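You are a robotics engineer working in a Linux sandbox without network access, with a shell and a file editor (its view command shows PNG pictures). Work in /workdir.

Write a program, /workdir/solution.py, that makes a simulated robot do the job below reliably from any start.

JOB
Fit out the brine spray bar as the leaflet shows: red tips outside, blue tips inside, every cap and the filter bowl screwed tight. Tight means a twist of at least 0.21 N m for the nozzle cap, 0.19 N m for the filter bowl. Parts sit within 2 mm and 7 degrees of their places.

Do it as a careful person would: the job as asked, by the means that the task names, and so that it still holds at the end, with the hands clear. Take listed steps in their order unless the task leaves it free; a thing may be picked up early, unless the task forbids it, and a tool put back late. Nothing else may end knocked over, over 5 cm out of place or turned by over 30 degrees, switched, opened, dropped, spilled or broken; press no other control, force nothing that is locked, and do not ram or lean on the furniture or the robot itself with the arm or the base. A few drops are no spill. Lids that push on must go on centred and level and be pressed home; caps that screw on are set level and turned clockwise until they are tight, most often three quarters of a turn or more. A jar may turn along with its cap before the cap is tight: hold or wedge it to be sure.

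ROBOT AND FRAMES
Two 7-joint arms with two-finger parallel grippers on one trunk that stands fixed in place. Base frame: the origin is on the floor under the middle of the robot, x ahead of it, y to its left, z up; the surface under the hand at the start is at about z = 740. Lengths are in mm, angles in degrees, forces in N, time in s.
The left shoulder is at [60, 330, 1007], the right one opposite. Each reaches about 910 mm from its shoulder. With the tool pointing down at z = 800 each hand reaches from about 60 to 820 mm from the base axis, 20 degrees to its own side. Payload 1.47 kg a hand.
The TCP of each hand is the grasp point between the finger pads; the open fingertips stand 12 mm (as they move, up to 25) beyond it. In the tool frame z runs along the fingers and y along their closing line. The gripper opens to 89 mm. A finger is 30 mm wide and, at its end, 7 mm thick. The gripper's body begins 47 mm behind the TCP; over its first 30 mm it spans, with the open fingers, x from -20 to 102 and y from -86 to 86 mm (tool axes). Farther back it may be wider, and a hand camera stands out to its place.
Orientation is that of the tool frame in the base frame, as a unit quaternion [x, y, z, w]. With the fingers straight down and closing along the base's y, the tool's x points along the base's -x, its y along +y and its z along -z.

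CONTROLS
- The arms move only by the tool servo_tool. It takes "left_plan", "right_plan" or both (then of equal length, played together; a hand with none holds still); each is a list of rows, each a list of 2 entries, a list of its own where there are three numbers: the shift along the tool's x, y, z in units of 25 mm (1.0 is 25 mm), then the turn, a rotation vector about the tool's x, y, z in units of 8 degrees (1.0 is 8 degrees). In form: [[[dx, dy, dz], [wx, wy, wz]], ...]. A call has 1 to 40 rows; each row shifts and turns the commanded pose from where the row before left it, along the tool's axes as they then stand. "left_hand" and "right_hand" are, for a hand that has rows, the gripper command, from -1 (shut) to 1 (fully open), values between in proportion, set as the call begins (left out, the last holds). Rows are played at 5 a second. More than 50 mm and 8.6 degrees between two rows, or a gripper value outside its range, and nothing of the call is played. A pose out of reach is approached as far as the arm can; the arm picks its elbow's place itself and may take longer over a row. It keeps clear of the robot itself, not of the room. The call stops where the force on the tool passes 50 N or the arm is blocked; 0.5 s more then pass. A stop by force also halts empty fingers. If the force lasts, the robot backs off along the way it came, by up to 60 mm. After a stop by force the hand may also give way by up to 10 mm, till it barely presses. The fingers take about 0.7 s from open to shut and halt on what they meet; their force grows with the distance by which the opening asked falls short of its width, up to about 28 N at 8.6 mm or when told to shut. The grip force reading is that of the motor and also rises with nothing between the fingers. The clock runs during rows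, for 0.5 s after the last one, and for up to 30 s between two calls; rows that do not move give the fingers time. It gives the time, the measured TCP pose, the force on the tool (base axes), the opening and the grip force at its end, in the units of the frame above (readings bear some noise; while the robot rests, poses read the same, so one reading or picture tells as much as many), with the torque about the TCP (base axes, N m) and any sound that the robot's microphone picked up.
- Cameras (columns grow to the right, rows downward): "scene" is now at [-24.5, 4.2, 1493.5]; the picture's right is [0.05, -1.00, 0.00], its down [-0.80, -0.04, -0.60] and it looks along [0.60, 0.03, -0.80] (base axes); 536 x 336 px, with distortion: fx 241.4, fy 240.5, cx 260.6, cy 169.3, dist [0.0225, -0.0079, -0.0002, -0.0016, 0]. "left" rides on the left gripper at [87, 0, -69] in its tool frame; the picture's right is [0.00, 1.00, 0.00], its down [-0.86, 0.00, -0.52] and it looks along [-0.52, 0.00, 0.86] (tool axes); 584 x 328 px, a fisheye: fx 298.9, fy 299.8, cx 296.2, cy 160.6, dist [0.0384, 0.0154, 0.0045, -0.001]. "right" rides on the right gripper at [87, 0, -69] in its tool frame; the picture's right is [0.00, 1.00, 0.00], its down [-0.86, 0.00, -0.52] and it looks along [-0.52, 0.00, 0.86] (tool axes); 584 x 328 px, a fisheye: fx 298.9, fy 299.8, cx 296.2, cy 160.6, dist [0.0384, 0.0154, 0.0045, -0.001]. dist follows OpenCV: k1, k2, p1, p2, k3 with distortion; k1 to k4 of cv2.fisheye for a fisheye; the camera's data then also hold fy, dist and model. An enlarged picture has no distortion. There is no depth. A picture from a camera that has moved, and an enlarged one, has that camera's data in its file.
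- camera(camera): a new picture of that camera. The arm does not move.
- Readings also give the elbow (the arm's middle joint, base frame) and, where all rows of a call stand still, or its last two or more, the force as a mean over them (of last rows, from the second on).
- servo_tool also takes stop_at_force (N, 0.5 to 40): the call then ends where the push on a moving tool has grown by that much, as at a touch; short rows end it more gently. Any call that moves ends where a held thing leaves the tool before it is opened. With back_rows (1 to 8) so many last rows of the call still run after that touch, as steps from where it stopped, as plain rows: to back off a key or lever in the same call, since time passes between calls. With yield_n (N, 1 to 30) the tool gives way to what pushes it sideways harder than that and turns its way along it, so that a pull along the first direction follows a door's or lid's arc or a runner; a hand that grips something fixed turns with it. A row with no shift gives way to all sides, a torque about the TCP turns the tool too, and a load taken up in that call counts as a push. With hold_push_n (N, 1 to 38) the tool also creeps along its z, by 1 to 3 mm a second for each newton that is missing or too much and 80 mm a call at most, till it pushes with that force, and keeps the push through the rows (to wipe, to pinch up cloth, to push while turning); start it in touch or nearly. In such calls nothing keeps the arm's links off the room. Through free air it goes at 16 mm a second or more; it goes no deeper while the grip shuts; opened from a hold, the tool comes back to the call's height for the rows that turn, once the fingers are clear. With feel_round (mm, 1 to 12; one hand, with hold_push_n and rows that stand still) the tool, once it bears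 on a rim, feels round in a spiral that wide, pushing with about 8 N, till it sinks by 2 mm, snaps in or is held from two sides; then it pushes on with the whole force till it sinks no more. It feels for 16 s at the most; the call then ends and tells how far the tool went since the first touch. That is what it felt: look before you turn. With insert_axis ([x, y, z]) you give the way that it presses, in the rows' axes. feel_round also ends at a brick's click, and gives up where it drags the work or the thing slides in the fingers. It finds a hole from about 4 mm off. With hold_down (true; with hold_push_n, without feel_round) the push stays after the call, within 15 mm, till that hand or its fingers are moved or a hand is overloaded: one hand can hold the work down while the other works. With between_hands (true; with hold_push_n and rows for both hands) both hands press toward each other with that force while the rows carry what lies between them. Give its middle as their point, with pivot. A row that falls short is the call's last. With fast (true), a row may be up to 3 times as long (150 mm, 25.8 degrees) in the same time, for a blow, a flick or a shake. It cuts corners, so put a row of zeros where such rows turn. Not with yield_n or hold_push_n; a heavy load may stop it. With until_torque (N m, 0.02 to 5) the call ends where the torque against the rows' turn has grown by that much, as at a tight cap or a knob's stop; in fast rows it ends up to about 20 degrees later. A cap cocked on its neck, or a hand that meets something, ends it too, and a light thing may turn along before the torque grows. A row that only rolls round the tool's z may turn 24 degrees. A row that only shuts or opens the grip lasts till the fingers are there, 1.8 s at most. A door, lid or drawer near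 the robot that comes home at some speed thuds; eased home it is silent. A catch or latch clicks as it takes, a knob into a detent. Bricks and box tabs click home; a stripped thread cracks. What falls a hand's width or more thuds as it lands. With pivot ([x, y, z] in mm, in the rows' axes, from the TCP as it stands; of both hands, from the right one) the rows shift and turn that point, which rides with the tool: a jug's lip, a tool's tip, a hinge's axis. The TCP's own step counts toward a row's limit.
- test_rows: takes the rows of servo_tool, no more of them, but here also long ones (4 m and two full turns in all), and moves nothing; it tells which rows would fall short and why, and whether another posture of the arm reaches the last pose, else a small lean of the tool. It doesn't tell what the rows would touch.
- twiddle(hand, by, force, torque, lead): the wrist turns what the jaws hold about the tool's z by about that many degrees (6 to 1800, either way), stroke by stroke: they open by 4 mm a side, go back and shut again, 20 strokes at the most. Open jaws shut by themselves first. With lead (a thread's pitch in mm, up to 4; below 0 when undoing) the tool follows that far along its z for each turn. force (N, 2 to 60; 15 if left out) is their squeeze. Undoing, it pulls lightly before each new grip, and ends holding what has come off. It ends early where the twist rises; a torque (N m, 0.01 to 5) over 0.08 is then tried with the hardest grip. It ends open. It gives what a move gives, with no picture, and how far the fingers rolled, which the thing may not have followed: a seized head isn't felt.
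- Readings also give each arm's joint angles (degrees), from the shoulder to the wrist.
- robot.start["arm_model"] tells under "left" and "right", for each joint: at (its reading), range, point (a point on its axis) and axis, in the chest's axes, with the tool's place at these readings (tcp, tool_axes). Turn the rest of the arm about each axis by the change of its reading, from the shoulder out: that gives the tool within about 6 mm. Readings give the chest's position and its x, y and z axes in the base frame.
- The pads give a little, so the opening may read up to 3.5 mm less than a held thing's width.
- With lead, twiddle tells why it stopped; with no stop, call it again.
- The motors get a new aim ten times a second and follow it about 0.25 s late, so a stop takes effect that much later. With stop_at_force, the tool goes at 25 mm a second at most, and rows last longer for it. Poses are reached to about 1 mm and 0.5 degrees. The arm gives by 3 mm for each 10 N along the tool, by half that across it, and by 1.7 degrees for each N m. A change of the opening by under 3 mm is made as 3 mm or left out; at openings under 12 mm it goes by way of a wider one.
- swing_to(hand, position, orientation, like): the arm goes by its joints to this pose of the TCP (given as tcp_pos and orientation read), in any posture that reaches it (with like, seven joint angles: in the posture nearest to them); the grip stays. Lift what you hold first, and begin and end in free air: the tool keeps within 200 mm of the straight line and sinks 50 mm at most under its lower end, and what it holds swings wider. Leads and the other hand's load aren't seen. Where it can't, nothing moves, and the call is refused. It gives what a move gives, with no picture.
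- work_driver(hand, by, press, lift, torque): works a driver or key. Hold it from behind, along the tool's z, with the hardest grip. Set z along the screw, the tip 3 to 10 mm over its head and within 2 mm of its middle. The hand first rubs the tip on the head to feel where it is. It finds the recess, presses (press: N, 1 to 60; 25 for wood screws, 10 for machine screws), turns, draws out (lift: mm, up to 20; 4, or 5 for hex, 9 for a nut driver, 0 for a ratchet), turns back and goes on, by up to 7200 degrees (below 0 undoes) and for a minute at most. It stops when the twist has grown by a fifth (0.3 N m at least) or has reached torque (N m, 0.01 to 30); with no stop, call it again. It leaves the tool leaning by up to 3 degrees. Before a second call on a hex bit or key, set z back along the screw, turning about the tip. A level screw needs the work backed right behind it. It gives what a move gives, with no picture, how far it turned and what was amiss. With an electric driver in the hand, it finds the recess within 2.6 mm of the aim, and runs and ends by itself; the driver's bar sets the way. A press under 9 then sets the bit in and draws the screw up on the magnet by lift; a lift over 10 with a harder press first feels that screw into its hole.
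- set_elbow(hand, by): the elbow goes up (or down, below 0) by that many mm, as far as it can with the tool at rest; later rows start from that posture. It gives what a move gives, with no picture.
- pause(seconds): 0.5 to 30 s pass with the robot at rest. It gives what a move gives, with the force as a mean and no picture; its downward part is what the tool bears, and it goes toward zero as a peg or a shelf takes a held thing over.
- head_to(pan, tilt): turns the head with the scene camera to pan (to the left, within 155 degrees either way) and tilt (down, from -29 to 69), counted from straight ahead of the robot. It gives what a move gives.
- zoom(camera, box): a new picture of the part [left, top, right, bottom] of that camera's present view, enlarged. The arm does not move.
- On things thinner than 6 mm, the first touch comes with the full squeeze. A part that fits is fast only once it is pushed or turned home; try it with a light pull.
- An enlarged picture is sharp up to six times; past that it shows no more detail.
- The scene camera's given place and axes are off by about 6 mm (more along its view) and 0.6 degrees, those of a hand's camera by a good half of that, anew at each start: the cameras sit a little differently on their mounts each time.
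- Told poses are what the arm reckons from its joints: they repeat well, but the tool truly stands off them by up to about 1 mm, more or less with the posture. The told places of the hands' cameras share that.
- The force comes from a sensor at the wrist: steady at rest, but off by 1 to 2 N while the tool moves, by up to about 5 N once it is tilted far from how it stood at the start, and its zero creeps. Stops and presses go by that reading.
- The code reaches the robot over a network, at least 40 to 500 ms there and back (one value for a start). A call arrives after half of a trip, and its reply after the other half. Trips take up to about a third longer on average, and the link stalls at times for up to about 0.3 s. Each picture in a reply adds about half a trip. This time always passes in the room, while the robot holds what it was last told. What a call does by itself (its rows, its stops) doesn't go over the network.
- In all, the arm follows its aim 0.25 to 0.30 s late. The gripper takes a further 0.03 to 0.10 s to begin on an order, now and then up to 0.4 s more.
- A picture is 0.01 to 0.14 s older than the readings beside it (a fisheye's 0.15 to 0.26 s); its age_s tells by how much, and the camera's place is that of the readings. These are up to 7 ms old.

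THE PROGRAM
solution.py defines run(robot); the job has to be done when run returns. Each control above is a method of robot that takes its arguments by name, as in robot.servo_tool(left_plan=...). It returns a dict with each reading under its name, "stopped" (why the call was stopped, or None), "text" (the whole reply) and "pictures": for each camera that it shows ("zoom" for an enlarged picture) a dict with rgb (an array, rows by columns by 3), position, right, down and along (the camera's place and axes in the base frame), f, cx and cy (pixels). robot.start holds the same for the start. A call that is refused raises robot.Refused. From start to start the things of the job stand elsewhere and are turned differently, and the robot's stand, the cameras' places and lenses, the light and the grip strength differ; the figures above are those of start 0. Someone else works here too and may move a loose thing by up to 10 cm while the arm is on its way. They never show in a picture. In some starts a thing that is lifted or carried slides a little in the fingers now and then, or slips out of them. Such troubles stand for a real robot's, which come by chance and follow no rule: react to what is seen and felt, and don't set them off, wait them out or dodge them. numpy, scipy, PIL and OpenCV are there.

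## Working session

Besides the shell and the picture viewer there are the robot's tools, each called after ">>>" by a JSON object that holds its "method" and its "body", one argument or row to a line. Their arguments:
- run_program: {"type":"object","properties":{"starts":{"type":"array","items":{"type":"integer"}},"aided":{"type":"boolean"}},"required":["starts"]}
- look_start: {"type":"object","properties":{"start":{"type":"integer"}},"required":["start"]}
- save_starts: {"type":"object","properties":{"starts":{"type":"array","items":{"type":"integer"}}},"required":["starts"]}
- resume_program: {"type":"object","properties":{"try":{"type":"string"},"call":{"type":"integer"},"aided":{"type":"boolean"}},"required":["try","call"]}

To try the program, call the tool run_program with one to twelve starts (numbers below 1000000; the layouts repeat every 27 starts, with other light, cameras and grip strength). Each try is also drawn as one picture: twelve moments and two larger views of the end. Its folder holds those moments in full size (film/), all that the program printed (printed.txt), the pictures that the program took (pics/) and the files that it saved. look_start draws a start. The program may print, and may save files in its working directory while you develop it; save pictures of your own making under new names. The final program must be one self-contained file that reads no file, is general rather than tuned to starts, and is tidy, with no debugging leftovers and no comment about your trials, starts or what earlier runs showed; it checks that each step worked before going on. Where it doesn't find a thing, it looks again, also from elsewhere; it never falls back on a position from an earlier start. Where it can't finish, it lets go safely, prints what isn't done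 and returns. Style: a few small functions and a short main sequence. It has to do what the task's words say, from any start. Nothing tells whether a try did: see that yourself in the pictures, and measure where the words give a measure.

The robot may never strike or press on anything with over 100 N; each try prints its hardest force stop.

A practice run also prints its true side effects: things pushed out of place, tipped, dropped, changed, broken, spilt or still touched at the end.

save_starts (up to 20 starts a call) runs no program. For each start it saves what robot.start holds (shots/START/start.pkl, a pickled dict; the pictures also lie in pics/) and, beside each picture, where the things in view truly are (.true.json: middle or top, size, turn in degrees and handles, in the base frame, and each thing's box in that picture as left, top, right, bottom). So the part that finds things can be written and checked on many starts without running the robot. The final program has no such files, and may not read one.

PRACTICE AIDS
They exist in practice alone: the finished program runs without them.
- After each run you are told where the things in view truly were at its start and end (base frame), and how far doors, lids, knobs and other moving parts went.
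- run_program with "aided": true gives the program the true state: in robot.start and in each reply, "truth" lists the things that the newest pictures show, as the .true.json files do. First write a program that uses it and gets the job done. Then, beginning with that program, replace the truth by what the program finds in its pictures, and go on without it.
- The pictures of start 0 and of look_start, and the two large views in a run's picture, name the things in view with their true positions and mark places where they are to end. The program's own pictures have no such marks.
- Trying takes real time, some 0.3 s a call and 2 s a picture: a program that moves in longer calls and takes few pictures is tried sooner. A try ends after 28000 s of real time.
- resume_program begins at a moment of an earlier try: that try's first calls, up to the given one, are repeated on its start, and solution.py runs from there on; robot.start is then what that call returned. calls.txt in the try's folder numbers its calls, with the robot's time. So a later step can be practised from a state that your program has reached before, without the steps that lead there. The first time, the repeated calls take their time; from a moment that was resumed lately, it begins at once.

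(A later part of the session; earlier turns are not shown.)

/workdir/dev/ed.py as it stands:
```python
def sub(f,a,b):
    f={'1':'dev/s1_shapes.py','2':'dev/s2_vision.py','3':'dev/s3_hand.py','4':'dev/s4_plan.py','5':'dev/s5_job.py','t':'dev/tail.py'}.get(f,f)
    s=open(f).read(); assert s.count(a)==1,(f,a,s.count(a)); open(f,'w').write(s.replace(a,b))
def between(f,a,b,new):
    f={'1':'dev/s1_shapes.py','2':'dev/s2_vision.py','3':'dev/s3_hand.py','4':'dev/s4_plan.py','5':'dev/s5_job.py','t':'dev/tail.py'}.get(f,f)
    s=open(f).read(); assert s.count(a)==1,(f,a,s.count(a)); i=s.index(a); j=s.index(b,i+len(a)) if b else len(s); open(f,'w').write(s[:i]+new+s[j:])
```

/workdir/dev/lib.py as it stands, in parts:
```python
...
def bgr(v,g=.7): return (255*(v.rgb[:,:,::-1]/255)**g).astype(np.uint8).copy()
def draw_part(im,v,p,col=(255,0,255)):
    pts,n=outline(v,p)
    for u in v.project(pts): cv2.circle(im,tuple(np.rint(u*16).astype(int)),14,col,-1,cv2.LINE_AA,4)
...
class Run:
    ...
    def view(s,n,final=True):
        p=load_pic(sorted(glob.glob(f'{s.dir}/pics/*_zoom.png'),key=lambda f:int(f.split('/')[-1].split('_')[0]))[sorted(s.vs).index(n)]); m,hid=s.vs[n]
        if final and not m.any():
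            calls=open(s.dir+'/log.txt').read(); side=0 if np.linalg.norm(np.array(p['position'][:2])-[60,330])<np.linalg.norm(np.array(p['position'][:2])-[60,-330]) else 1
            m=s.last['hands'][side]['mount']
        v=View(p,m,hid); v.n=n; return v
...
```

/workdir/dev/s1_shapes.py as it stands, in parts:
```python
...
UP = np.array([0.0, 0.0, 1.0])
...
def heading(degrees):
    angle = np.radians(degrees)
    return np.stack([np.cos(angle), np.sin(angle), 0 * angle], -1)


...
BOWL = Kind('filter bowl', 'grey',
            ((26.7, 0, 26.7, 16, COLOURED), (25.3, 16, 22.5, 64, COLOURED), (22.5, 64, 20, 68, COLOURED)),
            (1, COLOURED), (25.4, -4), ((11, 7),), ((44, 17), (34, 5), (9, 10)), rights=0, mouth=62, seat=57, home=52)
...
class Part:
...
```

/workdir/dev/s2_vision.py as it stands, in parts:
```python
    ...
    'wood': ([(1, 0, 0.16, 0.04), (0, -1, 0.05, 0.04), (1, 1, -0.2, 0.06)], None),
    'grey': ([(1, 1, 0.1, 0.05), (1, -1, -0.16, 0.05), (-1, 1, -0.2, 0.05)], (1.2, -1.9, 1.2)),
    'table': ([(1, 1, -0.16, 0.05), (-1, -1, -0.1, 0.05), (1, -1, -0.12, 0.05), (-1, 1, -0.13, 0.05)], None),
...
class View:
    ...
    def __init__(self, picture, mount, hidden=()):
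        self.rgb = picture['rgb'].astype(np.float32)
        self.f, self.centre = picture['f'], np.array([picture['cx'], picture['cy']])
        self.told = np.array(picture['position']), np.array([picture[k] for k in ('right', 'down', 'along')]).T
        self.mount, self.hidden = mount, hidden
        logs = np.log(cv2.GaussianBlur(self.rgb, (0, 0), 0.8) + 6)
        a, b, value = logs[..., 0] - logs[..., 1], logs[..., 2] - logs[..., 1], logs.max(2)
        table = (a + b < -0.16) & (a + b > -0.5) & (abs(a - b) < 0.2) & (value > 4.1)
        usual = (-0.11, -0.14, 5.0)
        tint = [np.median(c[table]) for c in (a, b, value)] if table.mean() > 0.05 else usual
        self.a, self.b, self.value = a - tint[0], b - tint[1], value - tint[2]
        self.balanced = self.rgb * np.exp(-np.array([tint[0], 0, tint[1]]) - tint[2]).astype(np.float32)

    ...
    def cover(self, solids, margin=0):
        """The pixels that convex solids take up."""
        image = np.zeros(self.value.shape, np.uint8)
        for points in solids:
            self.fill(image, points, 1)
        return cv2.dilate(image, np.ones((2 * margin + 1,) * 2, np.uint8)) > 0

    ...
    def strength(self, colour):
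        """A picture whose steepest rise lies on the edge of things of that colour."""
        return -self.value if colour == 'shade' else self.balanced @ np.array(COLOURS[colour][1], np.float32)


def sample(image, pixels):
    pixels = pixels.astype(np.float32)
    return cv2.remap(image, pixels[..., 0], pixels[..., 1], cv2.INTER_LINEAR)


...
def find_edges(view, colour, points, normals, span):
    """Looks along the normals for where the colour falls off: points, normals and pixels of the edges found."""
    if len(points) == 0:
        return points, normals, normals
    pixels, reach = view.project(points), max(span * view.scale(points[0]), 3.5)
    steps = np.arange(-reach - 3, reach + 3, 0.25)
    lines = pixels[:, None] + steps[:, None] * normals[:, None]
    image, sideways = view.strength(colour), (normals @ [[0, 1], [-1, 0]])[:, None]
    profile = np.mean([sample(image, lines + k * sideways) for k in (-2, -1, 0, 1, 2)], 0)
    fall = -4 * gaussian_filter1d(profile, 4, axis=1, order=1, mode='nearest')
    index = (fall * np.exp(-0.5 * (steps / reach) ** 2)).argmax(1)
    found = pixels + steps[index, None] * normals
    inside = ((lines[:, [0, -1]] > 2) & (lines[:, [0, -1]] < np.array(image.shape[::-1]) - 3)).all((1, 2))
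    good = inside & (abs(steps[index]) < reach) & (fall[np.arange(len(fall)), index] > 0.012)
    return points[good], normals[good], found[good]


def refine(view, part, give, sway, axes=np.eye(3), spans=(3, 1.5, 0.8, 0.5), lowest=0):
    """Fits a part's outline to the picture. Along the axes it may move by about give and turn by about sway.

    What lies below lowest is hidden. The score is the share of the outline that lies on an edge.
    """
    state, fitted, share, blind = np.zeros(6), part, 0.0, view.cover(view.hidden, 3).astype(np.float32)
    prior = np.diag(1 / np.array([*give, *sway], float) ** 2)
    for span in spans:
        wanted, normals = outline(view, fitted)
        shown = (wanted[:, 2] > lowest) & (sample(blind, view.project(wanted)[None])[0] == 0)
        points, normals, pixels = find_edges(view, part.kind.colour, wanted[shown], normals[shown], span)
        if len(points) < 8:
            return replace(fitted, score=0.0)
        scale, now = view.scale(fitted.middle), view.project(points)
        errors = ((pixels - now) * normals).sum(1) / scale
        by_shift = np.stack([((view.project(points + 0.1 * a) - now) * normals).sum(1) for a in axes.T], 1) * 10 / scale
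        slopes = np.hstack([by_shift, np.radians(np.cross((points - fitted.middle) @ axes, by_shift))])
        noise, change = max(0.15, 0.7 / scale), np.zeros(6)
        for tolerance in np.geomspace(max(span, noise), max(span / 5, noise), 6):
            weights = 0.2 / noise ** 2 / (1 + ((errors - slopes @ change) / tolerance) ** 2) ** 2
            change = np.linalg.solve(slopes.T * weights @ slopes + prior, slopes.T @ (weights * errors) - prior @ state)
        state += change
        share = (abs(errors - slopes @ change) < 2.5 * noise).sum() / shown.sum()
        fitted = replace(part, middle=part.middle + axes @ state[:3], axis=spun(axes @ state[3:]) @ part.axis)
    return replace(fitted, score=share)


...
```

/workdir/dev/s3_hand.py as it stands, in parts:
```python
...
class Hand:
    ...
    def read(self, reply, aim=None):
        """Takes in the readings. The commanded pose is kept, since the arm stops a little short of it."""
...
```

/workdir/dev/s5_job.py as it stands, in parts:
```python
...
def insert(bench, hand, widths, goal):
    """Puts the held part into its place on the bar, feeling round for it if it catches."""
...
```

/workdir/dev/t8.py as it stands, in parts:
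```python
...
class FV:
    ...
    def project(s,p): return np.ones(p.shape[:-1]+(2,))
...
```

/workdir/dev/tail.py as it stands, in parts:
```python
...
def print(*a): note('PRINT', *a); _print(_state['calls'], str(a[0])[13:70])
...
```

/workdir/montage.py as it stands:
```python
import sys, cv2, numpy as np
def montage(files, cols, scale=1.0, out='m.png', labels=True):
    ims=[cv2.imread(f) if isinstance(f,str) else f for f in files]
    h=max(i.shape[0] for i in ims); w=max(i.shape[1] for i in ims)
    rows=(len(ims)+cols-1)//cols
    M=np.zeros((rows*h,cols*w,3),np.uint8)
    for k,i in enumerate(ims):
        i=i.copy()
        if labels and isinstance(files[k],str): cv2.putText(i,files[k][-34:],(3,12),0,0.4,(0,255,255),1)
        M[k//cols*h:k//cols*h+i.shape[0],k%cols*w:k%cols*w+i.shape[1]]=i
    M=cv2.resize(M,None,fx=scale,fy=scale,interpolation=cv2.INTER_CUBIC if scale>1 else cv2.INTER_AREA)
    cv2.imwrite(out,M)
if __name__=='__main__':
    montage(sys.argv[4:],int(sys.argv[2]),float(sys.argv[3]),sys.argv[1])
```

```bash
cd /workdir && W=230 dev/lg 019_start0 760 1010 "detect|place_fix|test_rows"
```

```text
 761 1309 choose_grasp <filter bowl [469.98, 361.01, 765.4] t94.0 b133 s0.78> None -> None 
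 762 1309 choose_grasp <filter bowl [320.25, -75.74, 765.4] t94.0 b89 s0.69> None -> (G[right [320.4 -67.9 770.5 88.6 0. -20. ] rel43 (61, 47) held[9.1 -0. 2.1]], Goal[[459.8 -80.5] None 94]) (15.5s)
 763 1328 > look_at right [320.4 -67.9 770.5 88.6 0. -20. ] <filter bowl [320.25, -75.74, 765.4] t94.0 b89 s0.69>
 765 1332 <look_at -> <filter bowl [320.25, -75.74, 765.4] t94.0 b89 s0.69> 
 766 1332 choose_grasp <filter bowl [320.25, -75.74, 765.4] t94.0 b89 s0.69> None -> (G[right [320.4 -67.9 770.5 88.6 0. -20. ] rel43 (61, 47) held[9.1 -0. 2.1]], Goal[[459.8 -80.5] None 94]) (14.0s)
 766 1332 > take G[right [320.4 -67.9 770.5 88.6 0. -20. ] rel43 (61, 47) held[9.1 -0. 2.1]]
 767 1348 grip 61 -> None w60.8 gf0.0 
 772 1356 refine V772 <filter bowl [320.25, -75.74, 765.4] t94.0 b89 s0.69> -> <filter bowl [317.95, -76.76, 765.4] t94.0 b88 s0.00> 
 772 1356 likeness -> 0.12 
 772 1356 ! take Trouble('the filter bowl is not between the fingers')
 772 1356 PRINT Trying again: the filter bowl is not between the fingers.
 772 1356 > take_stock 
 775 1363 ! take_stock Trouble('the left hand did not get to where it was sent')
 775 1363 PRINT Trying again: the left hand did not get to where it was sent.
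 775 1363 > take_stock 
 789 1390 <take_stock -> None 
 792 1396 choose_grasp <filter bowl [469.69, 362.91, 765.4] t94.0 b121 s0.77> None -> (G[left [463. 374.1 770. 300.7 0. -30. ] rel294 (61, 47) held[-9. 0. 10.5]], Goal[[640.6 319.2] None 0]) 
 793 1398 > look_at left [463. 374.1 770. 300.7 0. -30. ] <filter bowl [469.69, 362.91, 765.4] t94.0 b121 s0.77>
 795 1400 ! look_at Trouble('the filter bowl is no longer where it was')
 795 1400 PRINT Trying again: the filter bowl is no longer where it was.
 795 1400 > take_stock 
 809 1432 <take_stock -> None 
 812 1439 choose_grasp <filter bowl [474.91, 352.49, 765.4] t94.0 b134 s0.79> None -> (G[left [464.6 363.1 768.5 134.1 0. 52. ] rel129 (61, 47) held[6.7 0. 13.6]], Goal[[640.5 299.2] None 0]) 
 813 1440 > look_at left [464.6 363.1 768.5 134.1 0. 52. ] <filter bowl [474.91, 352.49, 765.4] t94.0 b134 s0.79>
 815 1443 <look_at -> <filter bowl [485.88, 343.91, 765.4] t94.0 b-35 s0.98> 
 816 1443 choose_grasp <filter bowl [485.88, 343.91, 765.4] t94.0 b-35 s0.98> None -> (G[left [496.5 336.4 770. 144.8 0. -30. ] rel144 (61, 47) held[-9. -0. 10.5]], Goal[[640.5 299.2] None 0]) 
 816 1443 > take G[left [496.5 336.4 770. 144.8 0. -30. ] rel144 (61, 47) held[-9. -0. 10.5]]
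 817 1445 grip 61 -> None w61.1 gf0.2 
 822 1455 refine V822 <filter bowl [485.88, 343.91, 765.4] t94.0 b-35 s0.98> -> <filter bowl [487.3, 341.19, 765.39] t94.0 b-36 s0.67> 
 822 1455 likeness -> 0.14 
 822 1455 ! take Trouble('the filter bowl is not between the fingers')
 822 1455 PRINT Trying again: the filter bowl is not between the fingers.
 822 1455 > take_stock 
 837 1482 <take_stock -> None 
 840 1488 choose_grasp <filter bowl [484.28, 342.44, 765.4] t94.0 b-38 s0.94> None -> (G[left [496.4 332.8 767.4 321.7 0. 64. ] rel321 (61, 47) held[5. -0. 14.8]], Goal[[640.5 299.2] None 0]) 
 841 1490 > look_at left [496.4 332.8 767.4 321.7 0. 64. ] <filter bowl [484.28, 342.44, 765.4] t94.0 b-38 s0.94>
 843 1493 <look_at -> <filter bowl [485.85, 341.45, 765.4] t94.0 b-38 s0.99> 
 844 1493 choose_grasp <filter bowl [485.85, 341.45, 765.4] t94.0 b-38 s0.99> None -> (G[left [498.1 331.9 767.4 322.2 0. 64. ] rel322 (61, 47) held[5. 0. 14.8]], Goal[[640.5 299.2] None 0]) 
 844 1493 > take G[left [498.1 331.9 767.4 322.2 0. 64. ] rel322 (61, 47) held[5. 0. 14.8]]
 845 1495 grip 61 -> None w60.8 gf0.2 
 850 1504 refine V850 <filter bowl [485.85, 341.45, 765.4] t94.0 b-38 s0.99> -> <filter bowl [484.64, 342.93, 765.39] t93.9 b-37 s0.78> 
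 850 1504 likeness -> 0.98 
 850 1504 refine V850 <filter bowl [484.64, 342.93, 765.39] t93.9 b-37 s0.78> -> <filter bowl [484.5, 342.84, 764.66] t93.9 b-37 s0.85> 
 854 1508 settle [496.9 333.4 767.4 322.2 0. 64. ] -> None at [497.1 333.1 767.9 322.2 -0.1 63.9] w60.8 F[-1.2, -0.1, -0.1] Tz-0.11 q[42.9, 118.5, 113.6] 
 855 1510 grip 0 -> None w49.9 gf28.0 
 857 1512 > set_down left (61, 47) Goal[[640.5 299.2] None 0]
 860 1518 refine V860 <filter bowl [640.35, 298.37, 889.19] t0.1 b-83 s0.78> -> <filter bowl [640.62, 297.76, 889.54] t0.1 b-66 s0.27> 
 860 1518 refine V860 <filter bowl [640.35, 298.37, 889.19] t0.1 b-83 s0.78> -> <filter bowl [638.64, 300.0, 892.05] t1.2 b33 s0.48> 
 860 1518 examine_load -> None <filter bowl [5.73, 0.16, 11.43] t149.3 b178 s0.48>[-0.51, 0.021, -0.86] 
 863 1525 feel [639.6 299.5 791.7 320. 1.2 -30.7] -> False at [639.7 298.3 792.8 320. 1.1 -30.7] w49.9 F[-1.4, -0.3, -0.5] Tz0.09 q[111.1, 77.8, 81.0] 
 864 1527 stopped: in row 7 (left hand): the force on the tool changed by as much as w 
 864 1527 feel [639.6 299.5 782.7 320. 1.2 -30.7] -> True at [640.1 299. 788.5 320. 1.2 -30.7] w49.9 F[-1.1, 0.2, 0.5] Tz0.06 q[111.9, 78.1, 80.9] 
 866 1530 > look_at left [639.6 299.5 786.7 320. 1.2 -30.7] <filter bowl [641.06, 298.74, 775.76] t0.0 b168 s0.48>
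 869 1533 <look_at -> <filter bowl [642.82, 297.04, 774.01] t0.0 b-37 s0.99> 
 869 1533 > fit filter screen 0
 870 1533 choose_grasp <filter screen [678.11, -55.03, 770.0] t0.0 b-107 s0.61> 0 -> (G[left [676.5 -54.1 790.8 149.9 0. 12. ] rel182 (37, 24) held[-2.5 -0. 20.8]], Goal[[600. 119.9] 0 0.0]) 
 871 1534 > look_at left [676.5 -54.1 790.8 149.9 0. 12. ] <filter screen [678.11, -55.03, 770.0] t0.0 b-107 s0.61>
 873 1540 <look_at -> <filter screen [679.43, -54.77, 770.01] t0.1 b-47 s0.91> 
 874 1540 choose_grasp <filter screen [679.43, -54.77, 770.01] t0.1 b-47 s0.91> 0 -> (G[left [677.8 -53.8 790.8 149.9 0. 12. ] rel182 (37, 24) held[-2.5 -0. 20.8]], Goal[[600. 119.9] 0 0.0]) 
 874 1540 > take G[left [677.8 -53.8 790.8 149.9 0. 12. ] rel182 (37, 24) held[-2.5 -0. 20.8]]
 875 1542 grip 37 -> None w36.9 gf0.1 
 880 1550 refine V880 <filter screen [679.43, -54.77, 770.01] t0.1 b-47 s0.91> -> <filter screen [679.13, -55.06, 770.02] t0.2 b-31 s0.93> 
 880 1550 likeness -> 0.95 
 880 1550 refine V880 <filter screen [679.13, -55.06, 770.02] t0.2 b-31 s0.93> -> <filter screen [679.34, -55.21, 770.38] t0.3 b-33 s0.91> 
 884 1553 settle [677.5 -54.1 790.8 149.9 0. 12. ] -> None at [677.4 -54.6 790.7 149.9 -0.2 12.1] w36.9 F[-1.2, -0.1, 0.0] Tz0.03 q[84.4, 73.9, -25.9] 
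 885 1554 grip 0 -> None w24.4 gf28.2 
 887 1558 > insert left (37, 24) Goal[[600. 119.9] 0 0.0]
 890 1561 refine V890 <filter screen [599.81, 120.33, 884.54] t0.2 b85 s0.93> -> <filter screen [599.68, 120.33, 884.51] t0.3 b66 s0.92> 
 890 1561 examine_load -> None <filter screen [-2.67, 0.09, 20.48] t168.1 b-1 s0.92>[0.207, -0.002, -0.978] 
 892 1565 feel [598.8 121. 859.6 140. -0.1 11.9] -> False at [598.9 121.3 859.8 140.1 0.2 12. ] w24.4 F[-1.2, -0.2, -0.2] Tz0.04 q[82.0, 78.4, -63.8] 
 896 1569 settle [598.8 121. 855.6 140. -0.1 11.9] -> None at [599. 121.2 855.3 140.1 -0.2 11.7] w24.4 F[-1.2, -0.1, 0.1] Tz0.04 q[81.9, 77.9, -63.6] 
 897 1571 feel [598.8 121. 840.6 140. -0.1 11.9] -> False at [598.6 121.1 842.6 140. -0.1 12.4] w24.4 F[-2.2, -0.2, 3.5] Tz0.04 q[83.5, 76.3, -64.5] 
 900 1574 refine V900 <filter screen [600.05, 119.91, 822.0] t0.0 b0 s0.00> -> <filter screen [600.13, 119.87, 821.94] t1.4 b-51 s0.85> 
 900 1574 inspect left filter screen 0 52 -> None 
 900 1574 > fit filter bowl 0
 901 1574 choose_grasp <filter bowl [642.82, 297.04, 774.01] t0.0 b-37 s0.99> 0 -> (G[left [642.8 297.1 766.3 139.9 0. 0. ] rel143 (65, 53) held[0. -0. -7.8]], Goal[[600. 119.9] 0 0.0]) 
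 902 1576 > look_at left [642.8 297.1 766.3 139.9 0. 0. ] <filter bowl [642.82, 297.04, 774.01] t0.0 b-37 s0.99>
 905 1580 <look_at -> <filter bowl [641.07, 298.9, 774.01] t0.0 b167 s0.75> 
 906 1580 choose_grasp <filter bowl [641.07, 298.9, 774.01] t0.0 b167 s0.75> 0 -> (G[left [641.1 298.9 766.2 139.9 0. 0. ] rel143 (65, 53) held[-0. 0. -7.8]], Goal[[600. 119.9] 0 0.0]) 
 906 1580 > take G[left [641.1 298.9 766.2 139.9 0. 0. ] rel143 (65, 53) held[-0. 0. -7.8]]
 907 1582 grip 65 -> None w65.3 gf0.0 
 911 1589 refine V911 <filter bowl [641.07, 298.9, 774.01] t0.0 b167 s0.75> -> <filter bowl [641.69, 298.13, 774.01] t0.0 b166 s0.59> 
 911 1589 likeness -> 0.52 
 911 1589 refine V911 <filter bowl [641.69, 298.13, 774.01] t0.0 b166 s0.59> -> <filter bowl [641.83, 298.09, 774.19] t0.0 b164 s0.62> 
 915 1592 settle [641.7 298.1 766.2 139.9 0. 0. ] -> None at [641.9 297.5 766.2 139.8 -0. 0.1] w65.3 F[-1.2, 0.0, -0.1] Tz0.01 q[76.8, 77.8, -75.7] 
 916 1594 grip 0 -> None w53.6 gf28.3 
 918 1597 > insert left (65, 53) Goal[[600. 119.9] 0 0.0]
 921 1601 refine V921 <filter bowl [600.95, 119.06, 923.51] t0.2 b-83 s0.59> -> <filter bowl [601.01, 118.79, 923.51] t0.2 b-96 s0.66> 
 921 1601 refine V921 <filter bowl [600.95, 119.06, 923.51] t0.2 b-83 s0.59> -> <filter bowl [600.91, 119.12, 923.39] t0.6 b115 s0.64> 
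 921 1601 examine_load -> None <filter bowl [-0.35, 0.03, -7.39] t179.3 b170 s0.64>[-0.012, 0.002, -1.0] 
 923 1605 feel [600.1 119.7 835.6 100. 0.1 -0.7] -> False at [599.8 118.5 835.4 100.2 0.3 -0.8] w53.6 F[-1.0, -0.5, -0.4] Tz0.01 q[69.2, 82.4, -95.1] 
 927 1608 settle [600.1 119.7 831.6 100. 0.1 -0.7] -> None at [600.1 119.8 831.5 99.7 0.3 -0.8] w53.6 F[-0.8, -0.5, -0.5] Tz0.01 q[69.4, 81.9, -95.8] 
 928 1610 stopped: in row 7 (left hand): the force on the tool changed by as much as w 
 928 1610 feel [600.1 119.7 821.6 100. 0.1 -0.7] -> True at [600. 119.5 826.3 100.2 0.3 -0.8] w53.6 F[-0.6, -0.3, 0.1] Tz-0.03 q[70.3, 82.0, -95.6] 
 929 1628 ROUND the left tool went since the first touch: [0.3, 0.1, -2.2] [600.3, 119.7, 824.0]
 932 1631 refine V932 <filter bowl [600.05, 119.91, 831.0] t0.0 b0 s0.00> -> <filter bowl [599.4, 119.67, 834.13] t1.9 b-62 s0.55> 
 932 1631 refine V932 <filter bowl [600.05, 119.91, 831.0] t0.0 b0 s0.00> -> <filter bowl [599.33, 118.83, 836.49] t11.7 b-84 s0.52> 
 932 1631 ! inspect Trouble('the filter bowl does not sit in its place')
 932 1631 PRINT Trying again: the filter bowl does not sit in its place.
 932 1631 > take_stock 
 947 1658 <take_stock -> None 
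 950 1668 choose_grasp <filter bowl [599.33, 118.83, 836.49] t11.7 b-84 s0.52> 0 -> (G[left [598.8 123.5 829.2 289.9 0. 0. ] rel311 (65, 53) held[-4.5 -1.1 -7.3]], Goal[[600. 119.9] 0 0.0]) (4.4s)
 950 1668 > take G[left [598.8 123.5 829.2 289.9 0. 0. ] rel311 (65, 53) held[-4.5 -1.1 -7.3]]
 951 1670 grip 65 -> None w65.3 gf0.0 
 955 1679 refine V955 <filter bowl [599.33, 118.83, 836.49] t11.7 b-84 s0.52> -> <filter bowl [599.51, 118.37, 836.48] t11.7 b-87 s0.35> 
 955 1679 likeness -> 0.91 
 955 1679 refine V955 <filter bowl [599.51, 118.37, 836.48] t11.7 b-87 s0.35> -> <filter bowl [599.51, 118.34, 836.28] t11.7 b-87 s0.33> 
 959 1682 settle [599. 123. 829.2 289.9 0. 0. ] -> None at [599.4 122.8 828.5 289.8 -0.3 0.1] w65.3 F[-1.1, -0.1, -0.1] Tz0.02 q[89.5, 100.4, 90.6] 
 960 1684 grip 0 -> None w54.1 gf27.6 
 961 1686 stopped: in row 4 (left hand): the force on the tool changed by as much as w 
 962 1688 > insert left (65, 53) Goal[[600. 119.9] 0 0.0]
 965 1690 refine V965 <filter bowl [599.97, 119.95, 890.08] t0.1 b-114 s0.35> -> <filter bowl [599.47, 119.45, 890.16] t0.5 b-2 s0.40> 
 965 1690 refine V965 <filter bowl [599.97, 119.95, 890.08] t0.1 b-114 s0.35> -> <filter bowl [600.03, 120.0, 888.32] t8.7 b103 s0.57> 
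 965 1690 examine_load -> None <filter bowl [-4.02, 0.06, -6.15] t177.5 b-170 s0.57>[-0.043, -0.007, -0.999] 
 968 1696 feel [599.3 123.6 836.7 280. -0.4 -2.4] -> False at [599.2 123.8 836.8 279.8 -0.4 -2.4] w54.1 F[-0.9, -0.1, -0.2] Tz0.02 q[89.7, 100.4, 79.4] 
 972 1699 settle [599.3 123.6 832.7 280. -0.4 -2.4] -> None at [599.4 123.9 833.5 279.9 -0.4 -2.4] w54.1 F[-0.8, -0.1, -0.4] Tz0.02 q[89.9, 100.0, 79.4] 
 973 1701 stopped: in row 7 (left hand): the force on the tool changed by as much as w 
 973 1701 feel [599.3 123.6 822.7 280. -0.4 -2.4] -> True at [599.3 124. 829. 279.9 -0.2 -2.4] w54.1 F[-0.6, 0.0, 0.0] Tz0.02 q[90.0, 99.2, 79.4] 
 974 1706 ROUND the left tool went since the first touch: [0.0, 0.1, -0.3] stopped in row 2 (left hand): it sank and bears again, or is held from two sides; the commanded pose is now the measured one [599.3, 124.1, 828.7]
 977 1709 refine V977 <filter bowl [600.41, 120.42, 888.32] t0.3 b175 s0.57> -> <filter bowl [600.21, 121.64, 888.27] t0.3 b175 s0.43> 
 977 1709 refine V977 <filter bowl [600.41, 120.42, 888.32] t0.3 b175 s0.57> -> <filter bowl [600.23, 121.17, 883.92] t1.5 b101 s0.67> 
 977 1709 examine_load -> None <filter bowl [-3.06, 0.02, -1.79] t179.0 b-170 s0.67>[-0.017, -0.003, -1.0] 
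 980 1714 feel [599.5 122.9 841.2 280. -0.2 -1. ] -> False at [599.8 122.4 840.9 279.8 0. -0.9] w53.6 F[-0.9, -0.2, -0.6] Tz0.02 q[87.3, 99.1, 80.4] 
 984 1718 settle [599.5 122.9 837.2 280. -0.2 -1. ] -> None at [599.5 122.6 837.4 279.9 0. -0.9] w53.6 F[-0.7, -0.3, -0.5] Tz0.02 q[87.4, 98.7, 80.4] 
 985 1719 stopped: in row 4 (left hand): the force on the tool changed by as much as w 
 985 1719 feel [599.5 122.9 827.2 280. -0.2 -1. ] -> True at [599.2 124. 835. 280. -0.5 -0.7] w53.6 F[-1.0, 0.5, 0.0] Tz0.03 q[87.2, 98.8, 80.3] 
 986 1736 ROUND the left tool went since the first touch: [-0.1, 0.3, -2.1] [599.3, 124.3, 832.8]
 989 1739 refine V989 <filter bowl [599.55, 120.33, 888.26] t0.3 b80 s0.67> -> <filter bowl [599.67, 119.88, 888.27] t0.3 b106 s0.72> 
 989 1739 refine V989 <filter bowl [599.55, 120.33, 888.26] t0.3 b80 s0.67> -> <filter bowl [599.49, 120.45, 888.5] t1.4 b105 s0.74> 
 989 1739 examine_load -> None <filter bowl [-2.94, -0.02, -2.03] t179.6 b-76 s0.74>[0.002, -0.007, -1.0] 
 991 1743 feel [599.5 122.8 841. 280. -0.4 0.1] -> False at [598.8 122.9 840.5 280. -0.2 0.3] w53.6 F[-0.8, -0.2, -0.4] Tz0.02 q[82.7, 95.5, 81.2] 
 995 1746 settle [599.5 122.8 837. 280. -0.4 0.1] -> None at [599.5 122.6 837.1 280. -0.2 0.3] w53.6 F[-1.3, 0.0, 0.4] Tz0.02 q[82.8, 95.1, 81.3] 
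 996 1747 stopped: in row 3 (left hand): the force on the tool changed by as much as w 
 996 1747 feel [599.5 122.8 827. 280. -0.4 0.1] -> True at [599.2 123.4 835.2 280.1 -0.4 0.3] w53.6 F[-0.7, 2.0, -2.9] Tz0.01 q[82.7, 95.0, 81.3] 
 997 1765 ROUND the left tool went since the first touch: [-0.2, 0.2, -1.3] [599.1, 123.4, 833.7]
 997 1765 ! insert Trouble('the filter bowl does not go into its place')
 997 1765 PRINT Trying again: the filter bowl does not go into its place.
 997 1765 > set_down left (66, 54) Goal[[620.6 319.2] None 0]
 998 1766 stopped: in row 3 (left hand): the force on the tool passed its limit at 50 
 998 1766 ! set_down Trouble('the left hand did not get to where it was sent')
 998 1766 PRINT Trying again: the left hand did not get to where it was sent.
 998 1766 > set_down left (62, 50) Goal[[620.6 319.2] None 0]
 999 1767 stopped: in row 3 (left hand): the force on the tool passed its limit at 50 
 999 1767 ! set_down Trouble('the left hand did not get to where it was sent')
 999 1767 PRINT Trying again: the left hand did not get to where it was sent.
 999 1767 > set_down left (60, 48) Goal[[620.6 319.2] None 0]
1002 1771 refine V1002 <filter bowl [619.81, 319.3, 923.32] t0.2 b-42 s0.74> -> <filter bowl [619.58, 319.03, 923.32] t0.3 b-28 s0.30> 
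1002 1771 refine V1002 <filter bowl [619.81, 319.3, 923.32] t0.2 b-42 s0.74> -> <filter bowl [619.35, 321.61, 918.39] t66.3 b100 s0.18> 
1002 1771 examine_load -> None <filter bowl [-0.61, -0.02, 2.9] t113.4 b-1 s0.18>[0.917, -0.01, -0.398] 
1002 1771 ! set_down Trouble('there is no room to set the filter bowl down')
1002 1771 PRINT Trying again: there is no room to set the filter bowl down.
1002 1771 > set_down left (60, 48) Goal[[620.6 319.2] None 0]
1002 1771 ! set_down Trouble('there is no room to set the filter bowl down')
1002 1771 PRINT Trying again: there is no room to set the filter bowl down.
1002 1771 > set_down left (60, 48) Goal[[620.6 319.2] None 0]
1002 1771 ! set_down Trouble('there is no room to set the filter bowl down')
1002 1771 PRINT Trying again: there is no room to set the filter bowl down.
1002 1771 > set_down left (60, 48) Goal[[620.6 319.2] None 0]
1002 1771 ! set_down Trouble('there is no room to set the filter bowl down')
1002 1771 PRINT Trying again: there is no room to set the filter bowl down.
1002 1771 > set_down left (60, 48) Goal[[620.6 319.2] None 0]
1002 1771 ! set_down Trouble('there is no room to set the filter bowl down')
1002 1771 PRINT Trying again: there is no room to set the filter bowl down.
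1002 1771 > set_down left (60, 48) Goal[[620.6 319.2] None 0]
1002 1771 ! set_down Trouble('there is no room to set the filter bowl down')
1002 1771 PRINT Trying again: there is no room to set the filter bowl down.
1002 1771 > set_down left (60, 48) Goal[[620.6 319.2] None 0]
1002 1771 ! set_down Trouble('there is no room to set the filter bowl down')
1002 1771 PRINT Trying again: there is no room to set the filter bowl down.
1002 1771 > set_down left (60, 48) Goal[[620.6 319.2] None 0]
1002 1771 ! set_down Trouble('there is no room to set the filter bowl down')
1002 1771 PRINT Trying again: there is no room to set the filter bowl down.
1002 1771 > set_down left (60, 48) Goal[[620.6 319.2] None 0]
1002 1771 ! set_down Trouble('there is no room to set the filter bowl down')
1002 1771 PRINT Trying again: there is no room to set the filter bowl down.
1002 1771 > set_down left (60, 48) Goal[[620.6 319.2] None 0]
1002 1771 ! set_down Trouble('there is no room to set the filter bowl down')
1002 1771 PRINT Trying again: there is no room to set the filter bowl down.
1002 1771 ! fit Trouble('the filter bowl could not be fitted')
1002 1771 Traceback (most recent call last):
```

View /workdir/start0/pics/000_scene.png

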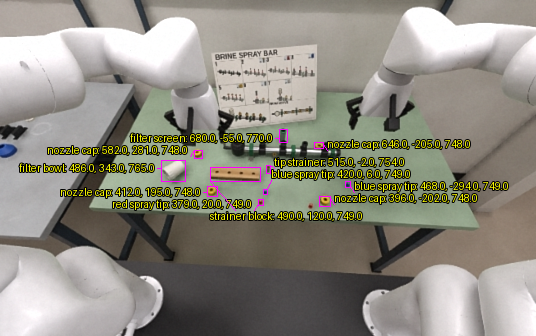

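```bash
cd /workdir && ls runs/019_start0 runs/019_start1 && cat > /tmp/a.py <<'E'
exec(open('dev/lib.py').read())
r=Run('019_start0')
ims=[bgr(r.view(n),.8) for n in (905,911,921,932,860,822)]
print([i.shape for i in ims])
ims=[cv2.resize(i,(560,560)) for i in ims]
cv2.imwrite('v/a.png',np.vstack([np.hstack(ims[:3]),np.hstack(ims[3:])]))
E
rm -f v/a.png; python3 /tmp/a.py
```

```text
runs/019_start0:
calls.txt
film
film.png
log.txt
pics
printed.txt
solution.py
state.pkl

runs/019_start1:
calls.txt
film
film.png
log.txt
pics
printed.txt
solution.py
state.pkl
[(584, 584, 3), (584, 584, 3), (584, 584, 3), (584, 584, 3), (584, 584, 3), (584, 584, 3)]
```

View /workdir/v/a.png

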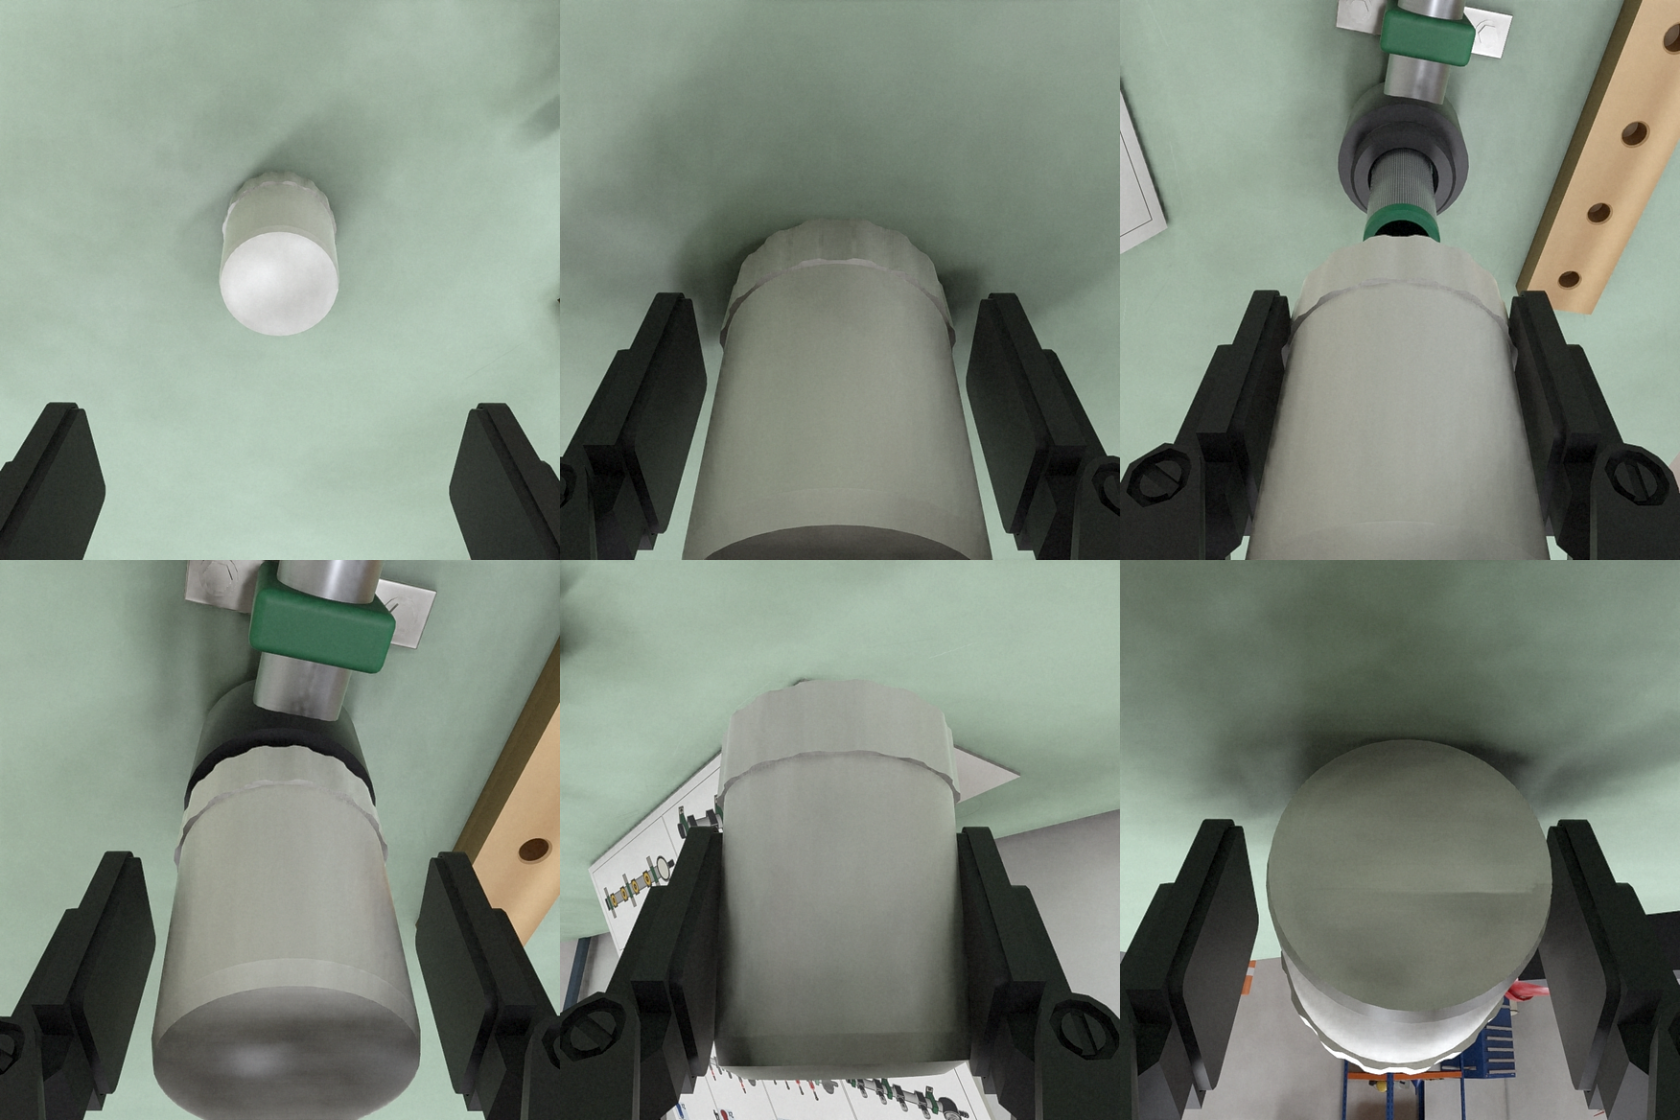

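```bash
cd /workdir && cat dev/t4.py dev/truths.py && ls runs && grep -h "refine" runs/01[89]*/log.txt | grep -v bowl | awk '{print $NF}' | sed 's/[s>]//g' | sort -n | awk '{a[NR]=$1} END{print NR, a[1],a[2],a[3],a[4],a[5],a[int(NR*.1)],a[int(NR*.5)]}'; grep -h likeness runs/01[89]*/log.txt | awk '{print $NF}' | sort -n | tr '\n' ' '; W=200 dev/lg 019_start1 305 316;  W=200 dev/lg 019_start0 275 295
```

```text
from lib import *
from truths import things
import re
def survey_views(r):
    log=open(r.dir+'/log.txt').read(); return [int(x) for x in re.findall(r'detect V(\d+)',log)[:4]]
def fake(r,n):
    b=Bench.__new__(Bench); b.__dict__.update(r.state(n)); b.hands=[]; b.loose=[]; return b
def compare(parts,T,tol=6):
    out=[]; left=list(parts)
    for t in T:
        if t['name'] not in NAMES: continue
        c=[p for p in left if p.kind is NAMES[t['name']] and apart(p.middle,np.array(t['centre']))<25]
        if not c: out.append(f"MISS {t['name']} {t['centre'][:2]}"); continue
        p=min(c,key=lambda p:apart(p.middle,np.array(t['centre']))); left.remove(p); e=apart(p.middle,np.array(t['centre']))
        if e>tol or abs(p.tilt-t['tilt'])>10 or (t['tilt']>45 and abs(wrapped(bearing(p.axis)-t['yaw']))>8): out.append(f"BAD {t['name']} {t['centre'][:2]} e{e:.0f} t{p.tilt:.0f} b{bearing(p.axis):.0f}/{t['yaw']}")
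    return out+[f'EXTRA {p.kind.name} {p.middle[:2].round()} t{p.tilt:.0f} s{p.score:.2f}' for p in left]
if __name__=='__main__':
  for name in sorted(sum([glob.glob('/workdir/runs/'+a) for a in sys.argv[1:]],[])):
    r=Run(name.split('/')[-1]); b=fake(r,0); t=time.time()
    for n in survey_views(r): b.notice(r.view(n))
    print(r.start,len(b.loose),f'{time.time()-t:.0f}s',compare(b.loose,things(r.start)))
import json,glob,numpy as np
def things(s):
    out={}
    for f in glob.glob(f'/workdir/shots/{s}/pics/*.true.json'):
        for t in json.load(open(f))['things']: out[(t['name'],tuple(t['centre']))]=t
    return list(out.values())
002_start10
003_start0
004_start0
005_start0
006_start0
007_start0
007_start11
007_start5
007_start7
008_start0
008_start11
008_start5
008_start7
009_start0
010_start0
011_start0
012_start0
013_start0
014_start12
014_start14
014_start16
014_start4
015_start0
015_start12
016_start0
016_start5
017_start0
018_start0
018_start5
019_start0
019_start1
019_start2
019_start5
255 0.16 0.33 0.33 0.46 0.54 0.70 0.97
0.00 0.12 0.14 0.26 0.35 0.43 0.48 0.52 0.54 0.58 0.68 0.71 0.71 0.72 0.72 0.74 0.75 0.80 0.82 0.83 0.84 0.88 0.90 0.90 0.91 0.91 0.92 0.92 0.93 0.93 0.93 0.93 0.93 0.94 0.94 0.95 0.95 0.95 0.95 0.95 0.95 0.96 0.96 0.96 0.96 0.96 0.97 0.97 0.97 0.97 0.97 0.97 0.97 0.98 0.98 0.98 0.98 0.98 0.98 0.98 0.98 0.98 0.98 0.98 0.98 0.98 0.98 0.98 0.98 0.99 0.99  307 502 detect V307 -> (<cap [499.73, -96.83, 748.0] t0.0 b26 s0.99>, <strainer [427.81, -64.51, 754.0] t0.0 b-148 s0.48>, <blue tip [537.38, -16.63, 749.0] t0.0 b10 s0.92>, <filter bowl [323.17, 51.
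 307 502 <look_at -> <blue tip [537.38, -16.63, 749.0] t0.0 b10 s0.92> 
 308 502 choose_grasp <blue tip [537.38, -16.63, 749.0] t0.0 b10 s0.92> 175 -> (G[right [537.4 -16.6 772. 160. 0. 0. ] rel127 (27, 12) held[-0. 0. 23.]], Goal[[599.7 -5.1] 175 0.0]) (1.1s)
 308 502 > take G[right [537.4 -16.6 772. 160. 0. 0. ] rel127 (27, 12) held[-0. 0. 23.]]
 309 505 grip 27 -> None w26.9 gf0.2 
 314 513 refine V314 <blue tip [537.38, -16.63, 749.0] t0.0 b10 s0.92> -> <blue tip [538.12, -16.75, 749.0] t0.0 b36 s0.16> 
 314 513 likeness -> 0.00 
 314 513 ! take Trouble('the blue tip is not between the fingers')
 314 513 PRINT Trying again: the blue tip is not between the fingers.
 314 513 > take_stock 
 278 492 refine V278 <red tip [372.77, -152.36, 749.0] t0.0 b126 s0.99> -> <red tip [372.88, -152.16, 748.99] t0.0 b132 s0.97> 
 278 492 likeness -> 0.96 
 278 492 refine V278 <red tip [372.88, -152.16, 748.99] t0.0 b132 s0.97> -> <red tip [373.02, -152.31, 748.79] t0.0 b133 s0.97> 
 282 495 settle [372.9 -152.2 772. 309.9 0. 0. ] -> None at [373.5 -152.2 772.3 309.9 0.1 -0.2] w26.8 F[-0.5, -0.2, 0.3] Tz0.0 q[-6.1, 25.0, -95.8] 
 283 497 grip 0 -> None w12.0 gf28.1 
 285 500 > insert right (27, 12) Goal[[599.7 -216. ] 335 0.0]
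 288 503 refine V288 <red tip [599.76, -217.08, 863.19] t0.1 b63 s0.97> -> <red tip [600.5, -217.86, 863.19] t0.2 b-155 s0.99> 
 288 503 refine V288 <red tip [599.76, -217.08, 863.19] t0.1 b63 s0.97> -> <red tip [600.39, -216.72, 865.13] t41.3 b-50 s0.59> 
 288 503 examine_load -> None <red tip [0.12, 0.7, 21.37] t138.9 b-180 s0.59>[-0.657, -0.0, -0.754] 
 288 503 ! insert Trouble('there is no room to set the red tip down')
 288 503 PRINT Trying again: there is no room to set the red tip down.
 288 503 > set_down right (24, 12) Goal[[459.8 -100.5] None 25]
 290 506 refine V290 <red tip [459.8, -100.58, 866.49] t25.4 b-50 s0.59> -> <red tip [459.92, -100.58, 866.52] t25.4 b-50 s0.57> 
 290 506 refine V290 <red tip [459.8, -100.58, 866.49] t25.4 b-50 s0.59> -> <red tip [459.62, -100.22, 866.78] t25.8 b-50 s0.56> 
 290 506 examine_load -> None <red tip [0.42, 0.79, 20.99] t138.5 b180 s0.56>[-0.662, 0.0, -0.749] 
 292 507 detect V292 -> (<cap [396.37, -203.86, 748.0] t0.0 b-54 s0.99>, <red tip [575.04, -228.87, 749.0] t0.0 b-125 s0.42>, <blue tip [469.13, -296.48, 749.0] t0.0 b111 s0.87>) 
 293 512 feel [455.6 -96.7 776.4 310. 0. -16.5] -> False at [456.1 -97.1 776.7 309.9 0.3 -16.4] w12.0 F[-0.4, 0.3, 0.4] Tz0.02 q[-43.6, 39.3, -60.0] 
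 294 514 stopped: in row 6 (right hand): the force on the tool changed by as much as 
 294 514 feel [455.6 -96.7 767.4 310. 0. -16.5] -> True at [456.2 -97.4 772.7 309.8 0.2 -16.4] w12.0 F[-0.5, 0.5, 0.6] Tz0.02 q[-44.4, 39.0, -59.4] 
```

```bash
cd /workdir && python3 - <<'E'
import sys; sys.path.insert(0,'dev')
from ed import *
sub('2','''    'grey': ([(1, 1, 0.1, 0.05), (1, -1, -0.16, 0.05), (-1, 1, -0.2, 0.05)], (1.2, -1.9, 1.2)),''','''    'grey': ([(1, 1, 0.1, 0.05), (1, -1, -0.16, 0.05), (-1, 1, -0.2, 0.05)], (1.2, -1.9, 1.2)),''')
sub('2','''    image, sideways = view.strength(colour), (normals @ [[0, 1], [-1, 0]])[:, None]
    profile = np.mean([sample(image, lines + k * sideways) for k in (-2, -1, 0, 1, 2)], 0)
    fall = -4 * gaussian_filter1d(profile, 4, axis=1, order=1, mode='nearest')
''','''    sideways = (normals @ [[0, 1], [-1, 0]])[:, None]

    def falling(image):
        profile = np.mean([sample(image, lines + k * sideways) for k in (-2, -1, 0, 1, 2)], 0)
        return -4 * gaussian_filter1d(profile, 4, axis=1, order=1, mode='nearest')

    fall = falling(view.strength(colour))
    if colour == 'grey':
        fall = (fall + abs(falling(view.value))) * (sample(view.blind, lines) == 0)
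''')
sub('2','''        self.balanced = self.rgb''','''        self.blind = self.cover(hidden, 3).astype(np.float32)
        self.balanced = self.rgb''')
sub('2','''    state, fitted, share, blind = np.zeros(6), part, 0.0, view.cover(view.hidden, 3).astype(np.float32)
''','''    state, fitted, share = np.zeros(6), part, 0.0
''')
sub('2','''(sample(blind, view.project(wanted)[None])[0] == 0)''','''(sample(view.blind, view.project(wanted)[None])[0] == 0)''')
sub('2','''noise, change = max(0.15, 0.7 / scale), np.zeros(6)''','''noise, change = max(0.15, 0.7 / scale, part.kind.radius / 90), np.zeros(6)''')
E
cat dev/t5.py | head -30; cat > /tmp/a.py <<'E'
exec(open('dev/lib.py').read())
import re
def refs(r):
    out=[]
    for l in open(r.dir+'/log.txt'):
        m=re.search(r'refine V(\d+) <filter bowl \[(.*?)\] t(\S+) b(\S+) s',l)
        if m and int(m[1]) not in [o[0] for o in out]:
            t,b=np.radians(float(m[3])),float(m[4]); out.append((int(m[1]),Part(BOWL,np.array(eval(m[2])),heading(b)*np.sin(t)+UP*np.cos(t))))
    return out
ims=[]
for name in ('019_start0','019_start1','019_start2','019_start5','018_start0','018_start5'):
    r=Run(name)
    for n,p in refs(r)[:9]:
        v=r.view(n); f=refine(v,p,(2,2,2),(2,2,2),spans=(4,2,1,.5))
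        print(name,n,(f.middle-p.middle),f'{np.degrees(np.arccos(min(1,f.axis@p.axis))):.1f} s{f.score:.2f}')
        im=bgr(v,.8); draw_part(im,v,f); cv2.putText(im,f'{name[-6:]} {n} {f.score:.2f}',(5,30),0,1,(0,0,255),2); ims.append(cv2.resize(im,(400,400),interpolation=cv2.INTER_AREA))
ims=ims[:20]; ims+=[ims[0]*0]*(-len(ims)%5)
cv2.imwrite('v/a.png',np.vstack([np.hstack(ims[i:i+5]) for i in range(0,len(ims),5)]))
E
rm -f v/a.png; python3 /tmp/a.py
```

```text
import sys,re; sys.path.insert(0,'dev')
from lib import *
def parse(s):
    m=re.match(r'<(.*?) (\[.*?\]) t(\S+) b(\S+)',s); t,b=np.radians(float(m[3])),float(m[4])
    return Part(KN[m[1]],np.array(eval(m[2])),heading(b)*np.sin(t)+UP*np.cos(t))
def refs(r):
    out={}
    for l in open(r.dir+'/log.txt'):
        m=re.search(r'refine V(\d+) (<.*?>) -> (<.*?>)',l)
        if m and int(m[1]) not in out: out[int(m[1])]=(parse(m[2]),parse(m[3]))
    return out
def rings(v,p,size=24,px=400):
    im=bgr(v); c=v.project(p.middle); k=px/(size*v.scale(p.middle))
    M=np.array([[k,0,px/2-k*c[0]],[0,k,px/2-k*c[1]]]); im=cv2.warpAffine(im,M,(px,px),flags=cv2.INTER_CUBIC)
    for rr,h in {q[i:i+2] for q in p.kind.pieces for i in (0,2)}|{(p.kind.disc[0],p.kind.length)}:
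        for u in v.project(p.ring(rr,h,36))@M[:,:2].T+M[:,2]: cv2.circle(im,tuple(np.rint(u*16).astype(int)),14,(0,255,255) if p.kind.colour!='yellow' else (255,0,255),-1,cv2.LINE_AA,4)
    return im
if __name__=='__main__':
    r=Run('018_start5'); R=refs(r); print([(n,R[n][0].kind.name[:3]) for n in R])
    ims=[rings(r.view(n),R[n][i],s) for n,i,s in ((299,1,27),(309,0,27),(341,0,27),(484,1,42),(494,0,42),(404,0,42))]
    montage(ims,3,1.0,'v/a.png')Traceback (most recent call last):
  File "/tmp/a.py", line 14, in <module>
    v=r.view(n); f=refine(v,p,(2,2,2),(2,2,2),spans=(4,2,1,.5))
                   ~~~~~~^^^^^^^^^^^^^^^^^^^^^^^^^^^^^^^^^^^^^^
  File "/workdir/dev/s2_vision.py", line 227, in refine
    points, normals, pixels = find_edges(view, part.kind.colour, wanted[shown], normals[shown], span)
                              ~~~~~~~~~~^^^^^^^^^^^^^^^^^^^^^^^^^^^^^^^^^^^^^^^^^^^^^^^^^^^^^^^^^^^^^
  File "/workdir/dev/s2_vision.py", line 212, in find_edges
    inside = ((lines[:, [0, -1]] > 2) & (lines[:, [0, -1]] < np.array(image.shape[::-1]) - 3)).all((1, 2))
                                                                      ^^^^^
NameError: name 'image' is not defined
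```

View /workdir/v/a.png

```text
The path /workdir/v/a.png does not exist. Please provide a valid path.
```

```bash
cd /workdir && sed -i 's/np.array(image.shape\[::-1\]) - 3)).all/np.array(view.blind.shape[::-1]) - 3)).all/' dev/s2_vision.py && rm -f v/a.png; python3 /tmp/a.py
```

```text
019_start0 772 [ 1.07 -0.63  1.39] 1.2 s0.25
019_start0 822 [ 0.42 -1.69 -0.16] 2.5 s0.98
019_start0 850 [-1.47  2.29 -1.85] 0.8 s0.90
019_start0 860 [ 0.57 -1.08  0.42] 1.2 s0.89
019_start0 911 [ 0.82 -0.95  1.57] 1.1 s0.95
019_start0 921 [-0.6   0.43  0.17] 0.3 s0.86
019_start0 932 [-0.9  -0.65  3.76] 1.9 s0.88
019_start0 955 [-0.14 -0.92 -0.08] 0.8 s0.64
019_start0 965 [ 0.2  -0.87 -0.01] 1.2 s0.57
019_start1 782 [-0.3  -0.43 -0.06] 0.5 s0.46
019_start1 818 [ 0.39 -0.56 -0.05] 0.5 s0.89
019_start1 828 [ 0.09 -0.18  0.51] 0.1 s0.83
```

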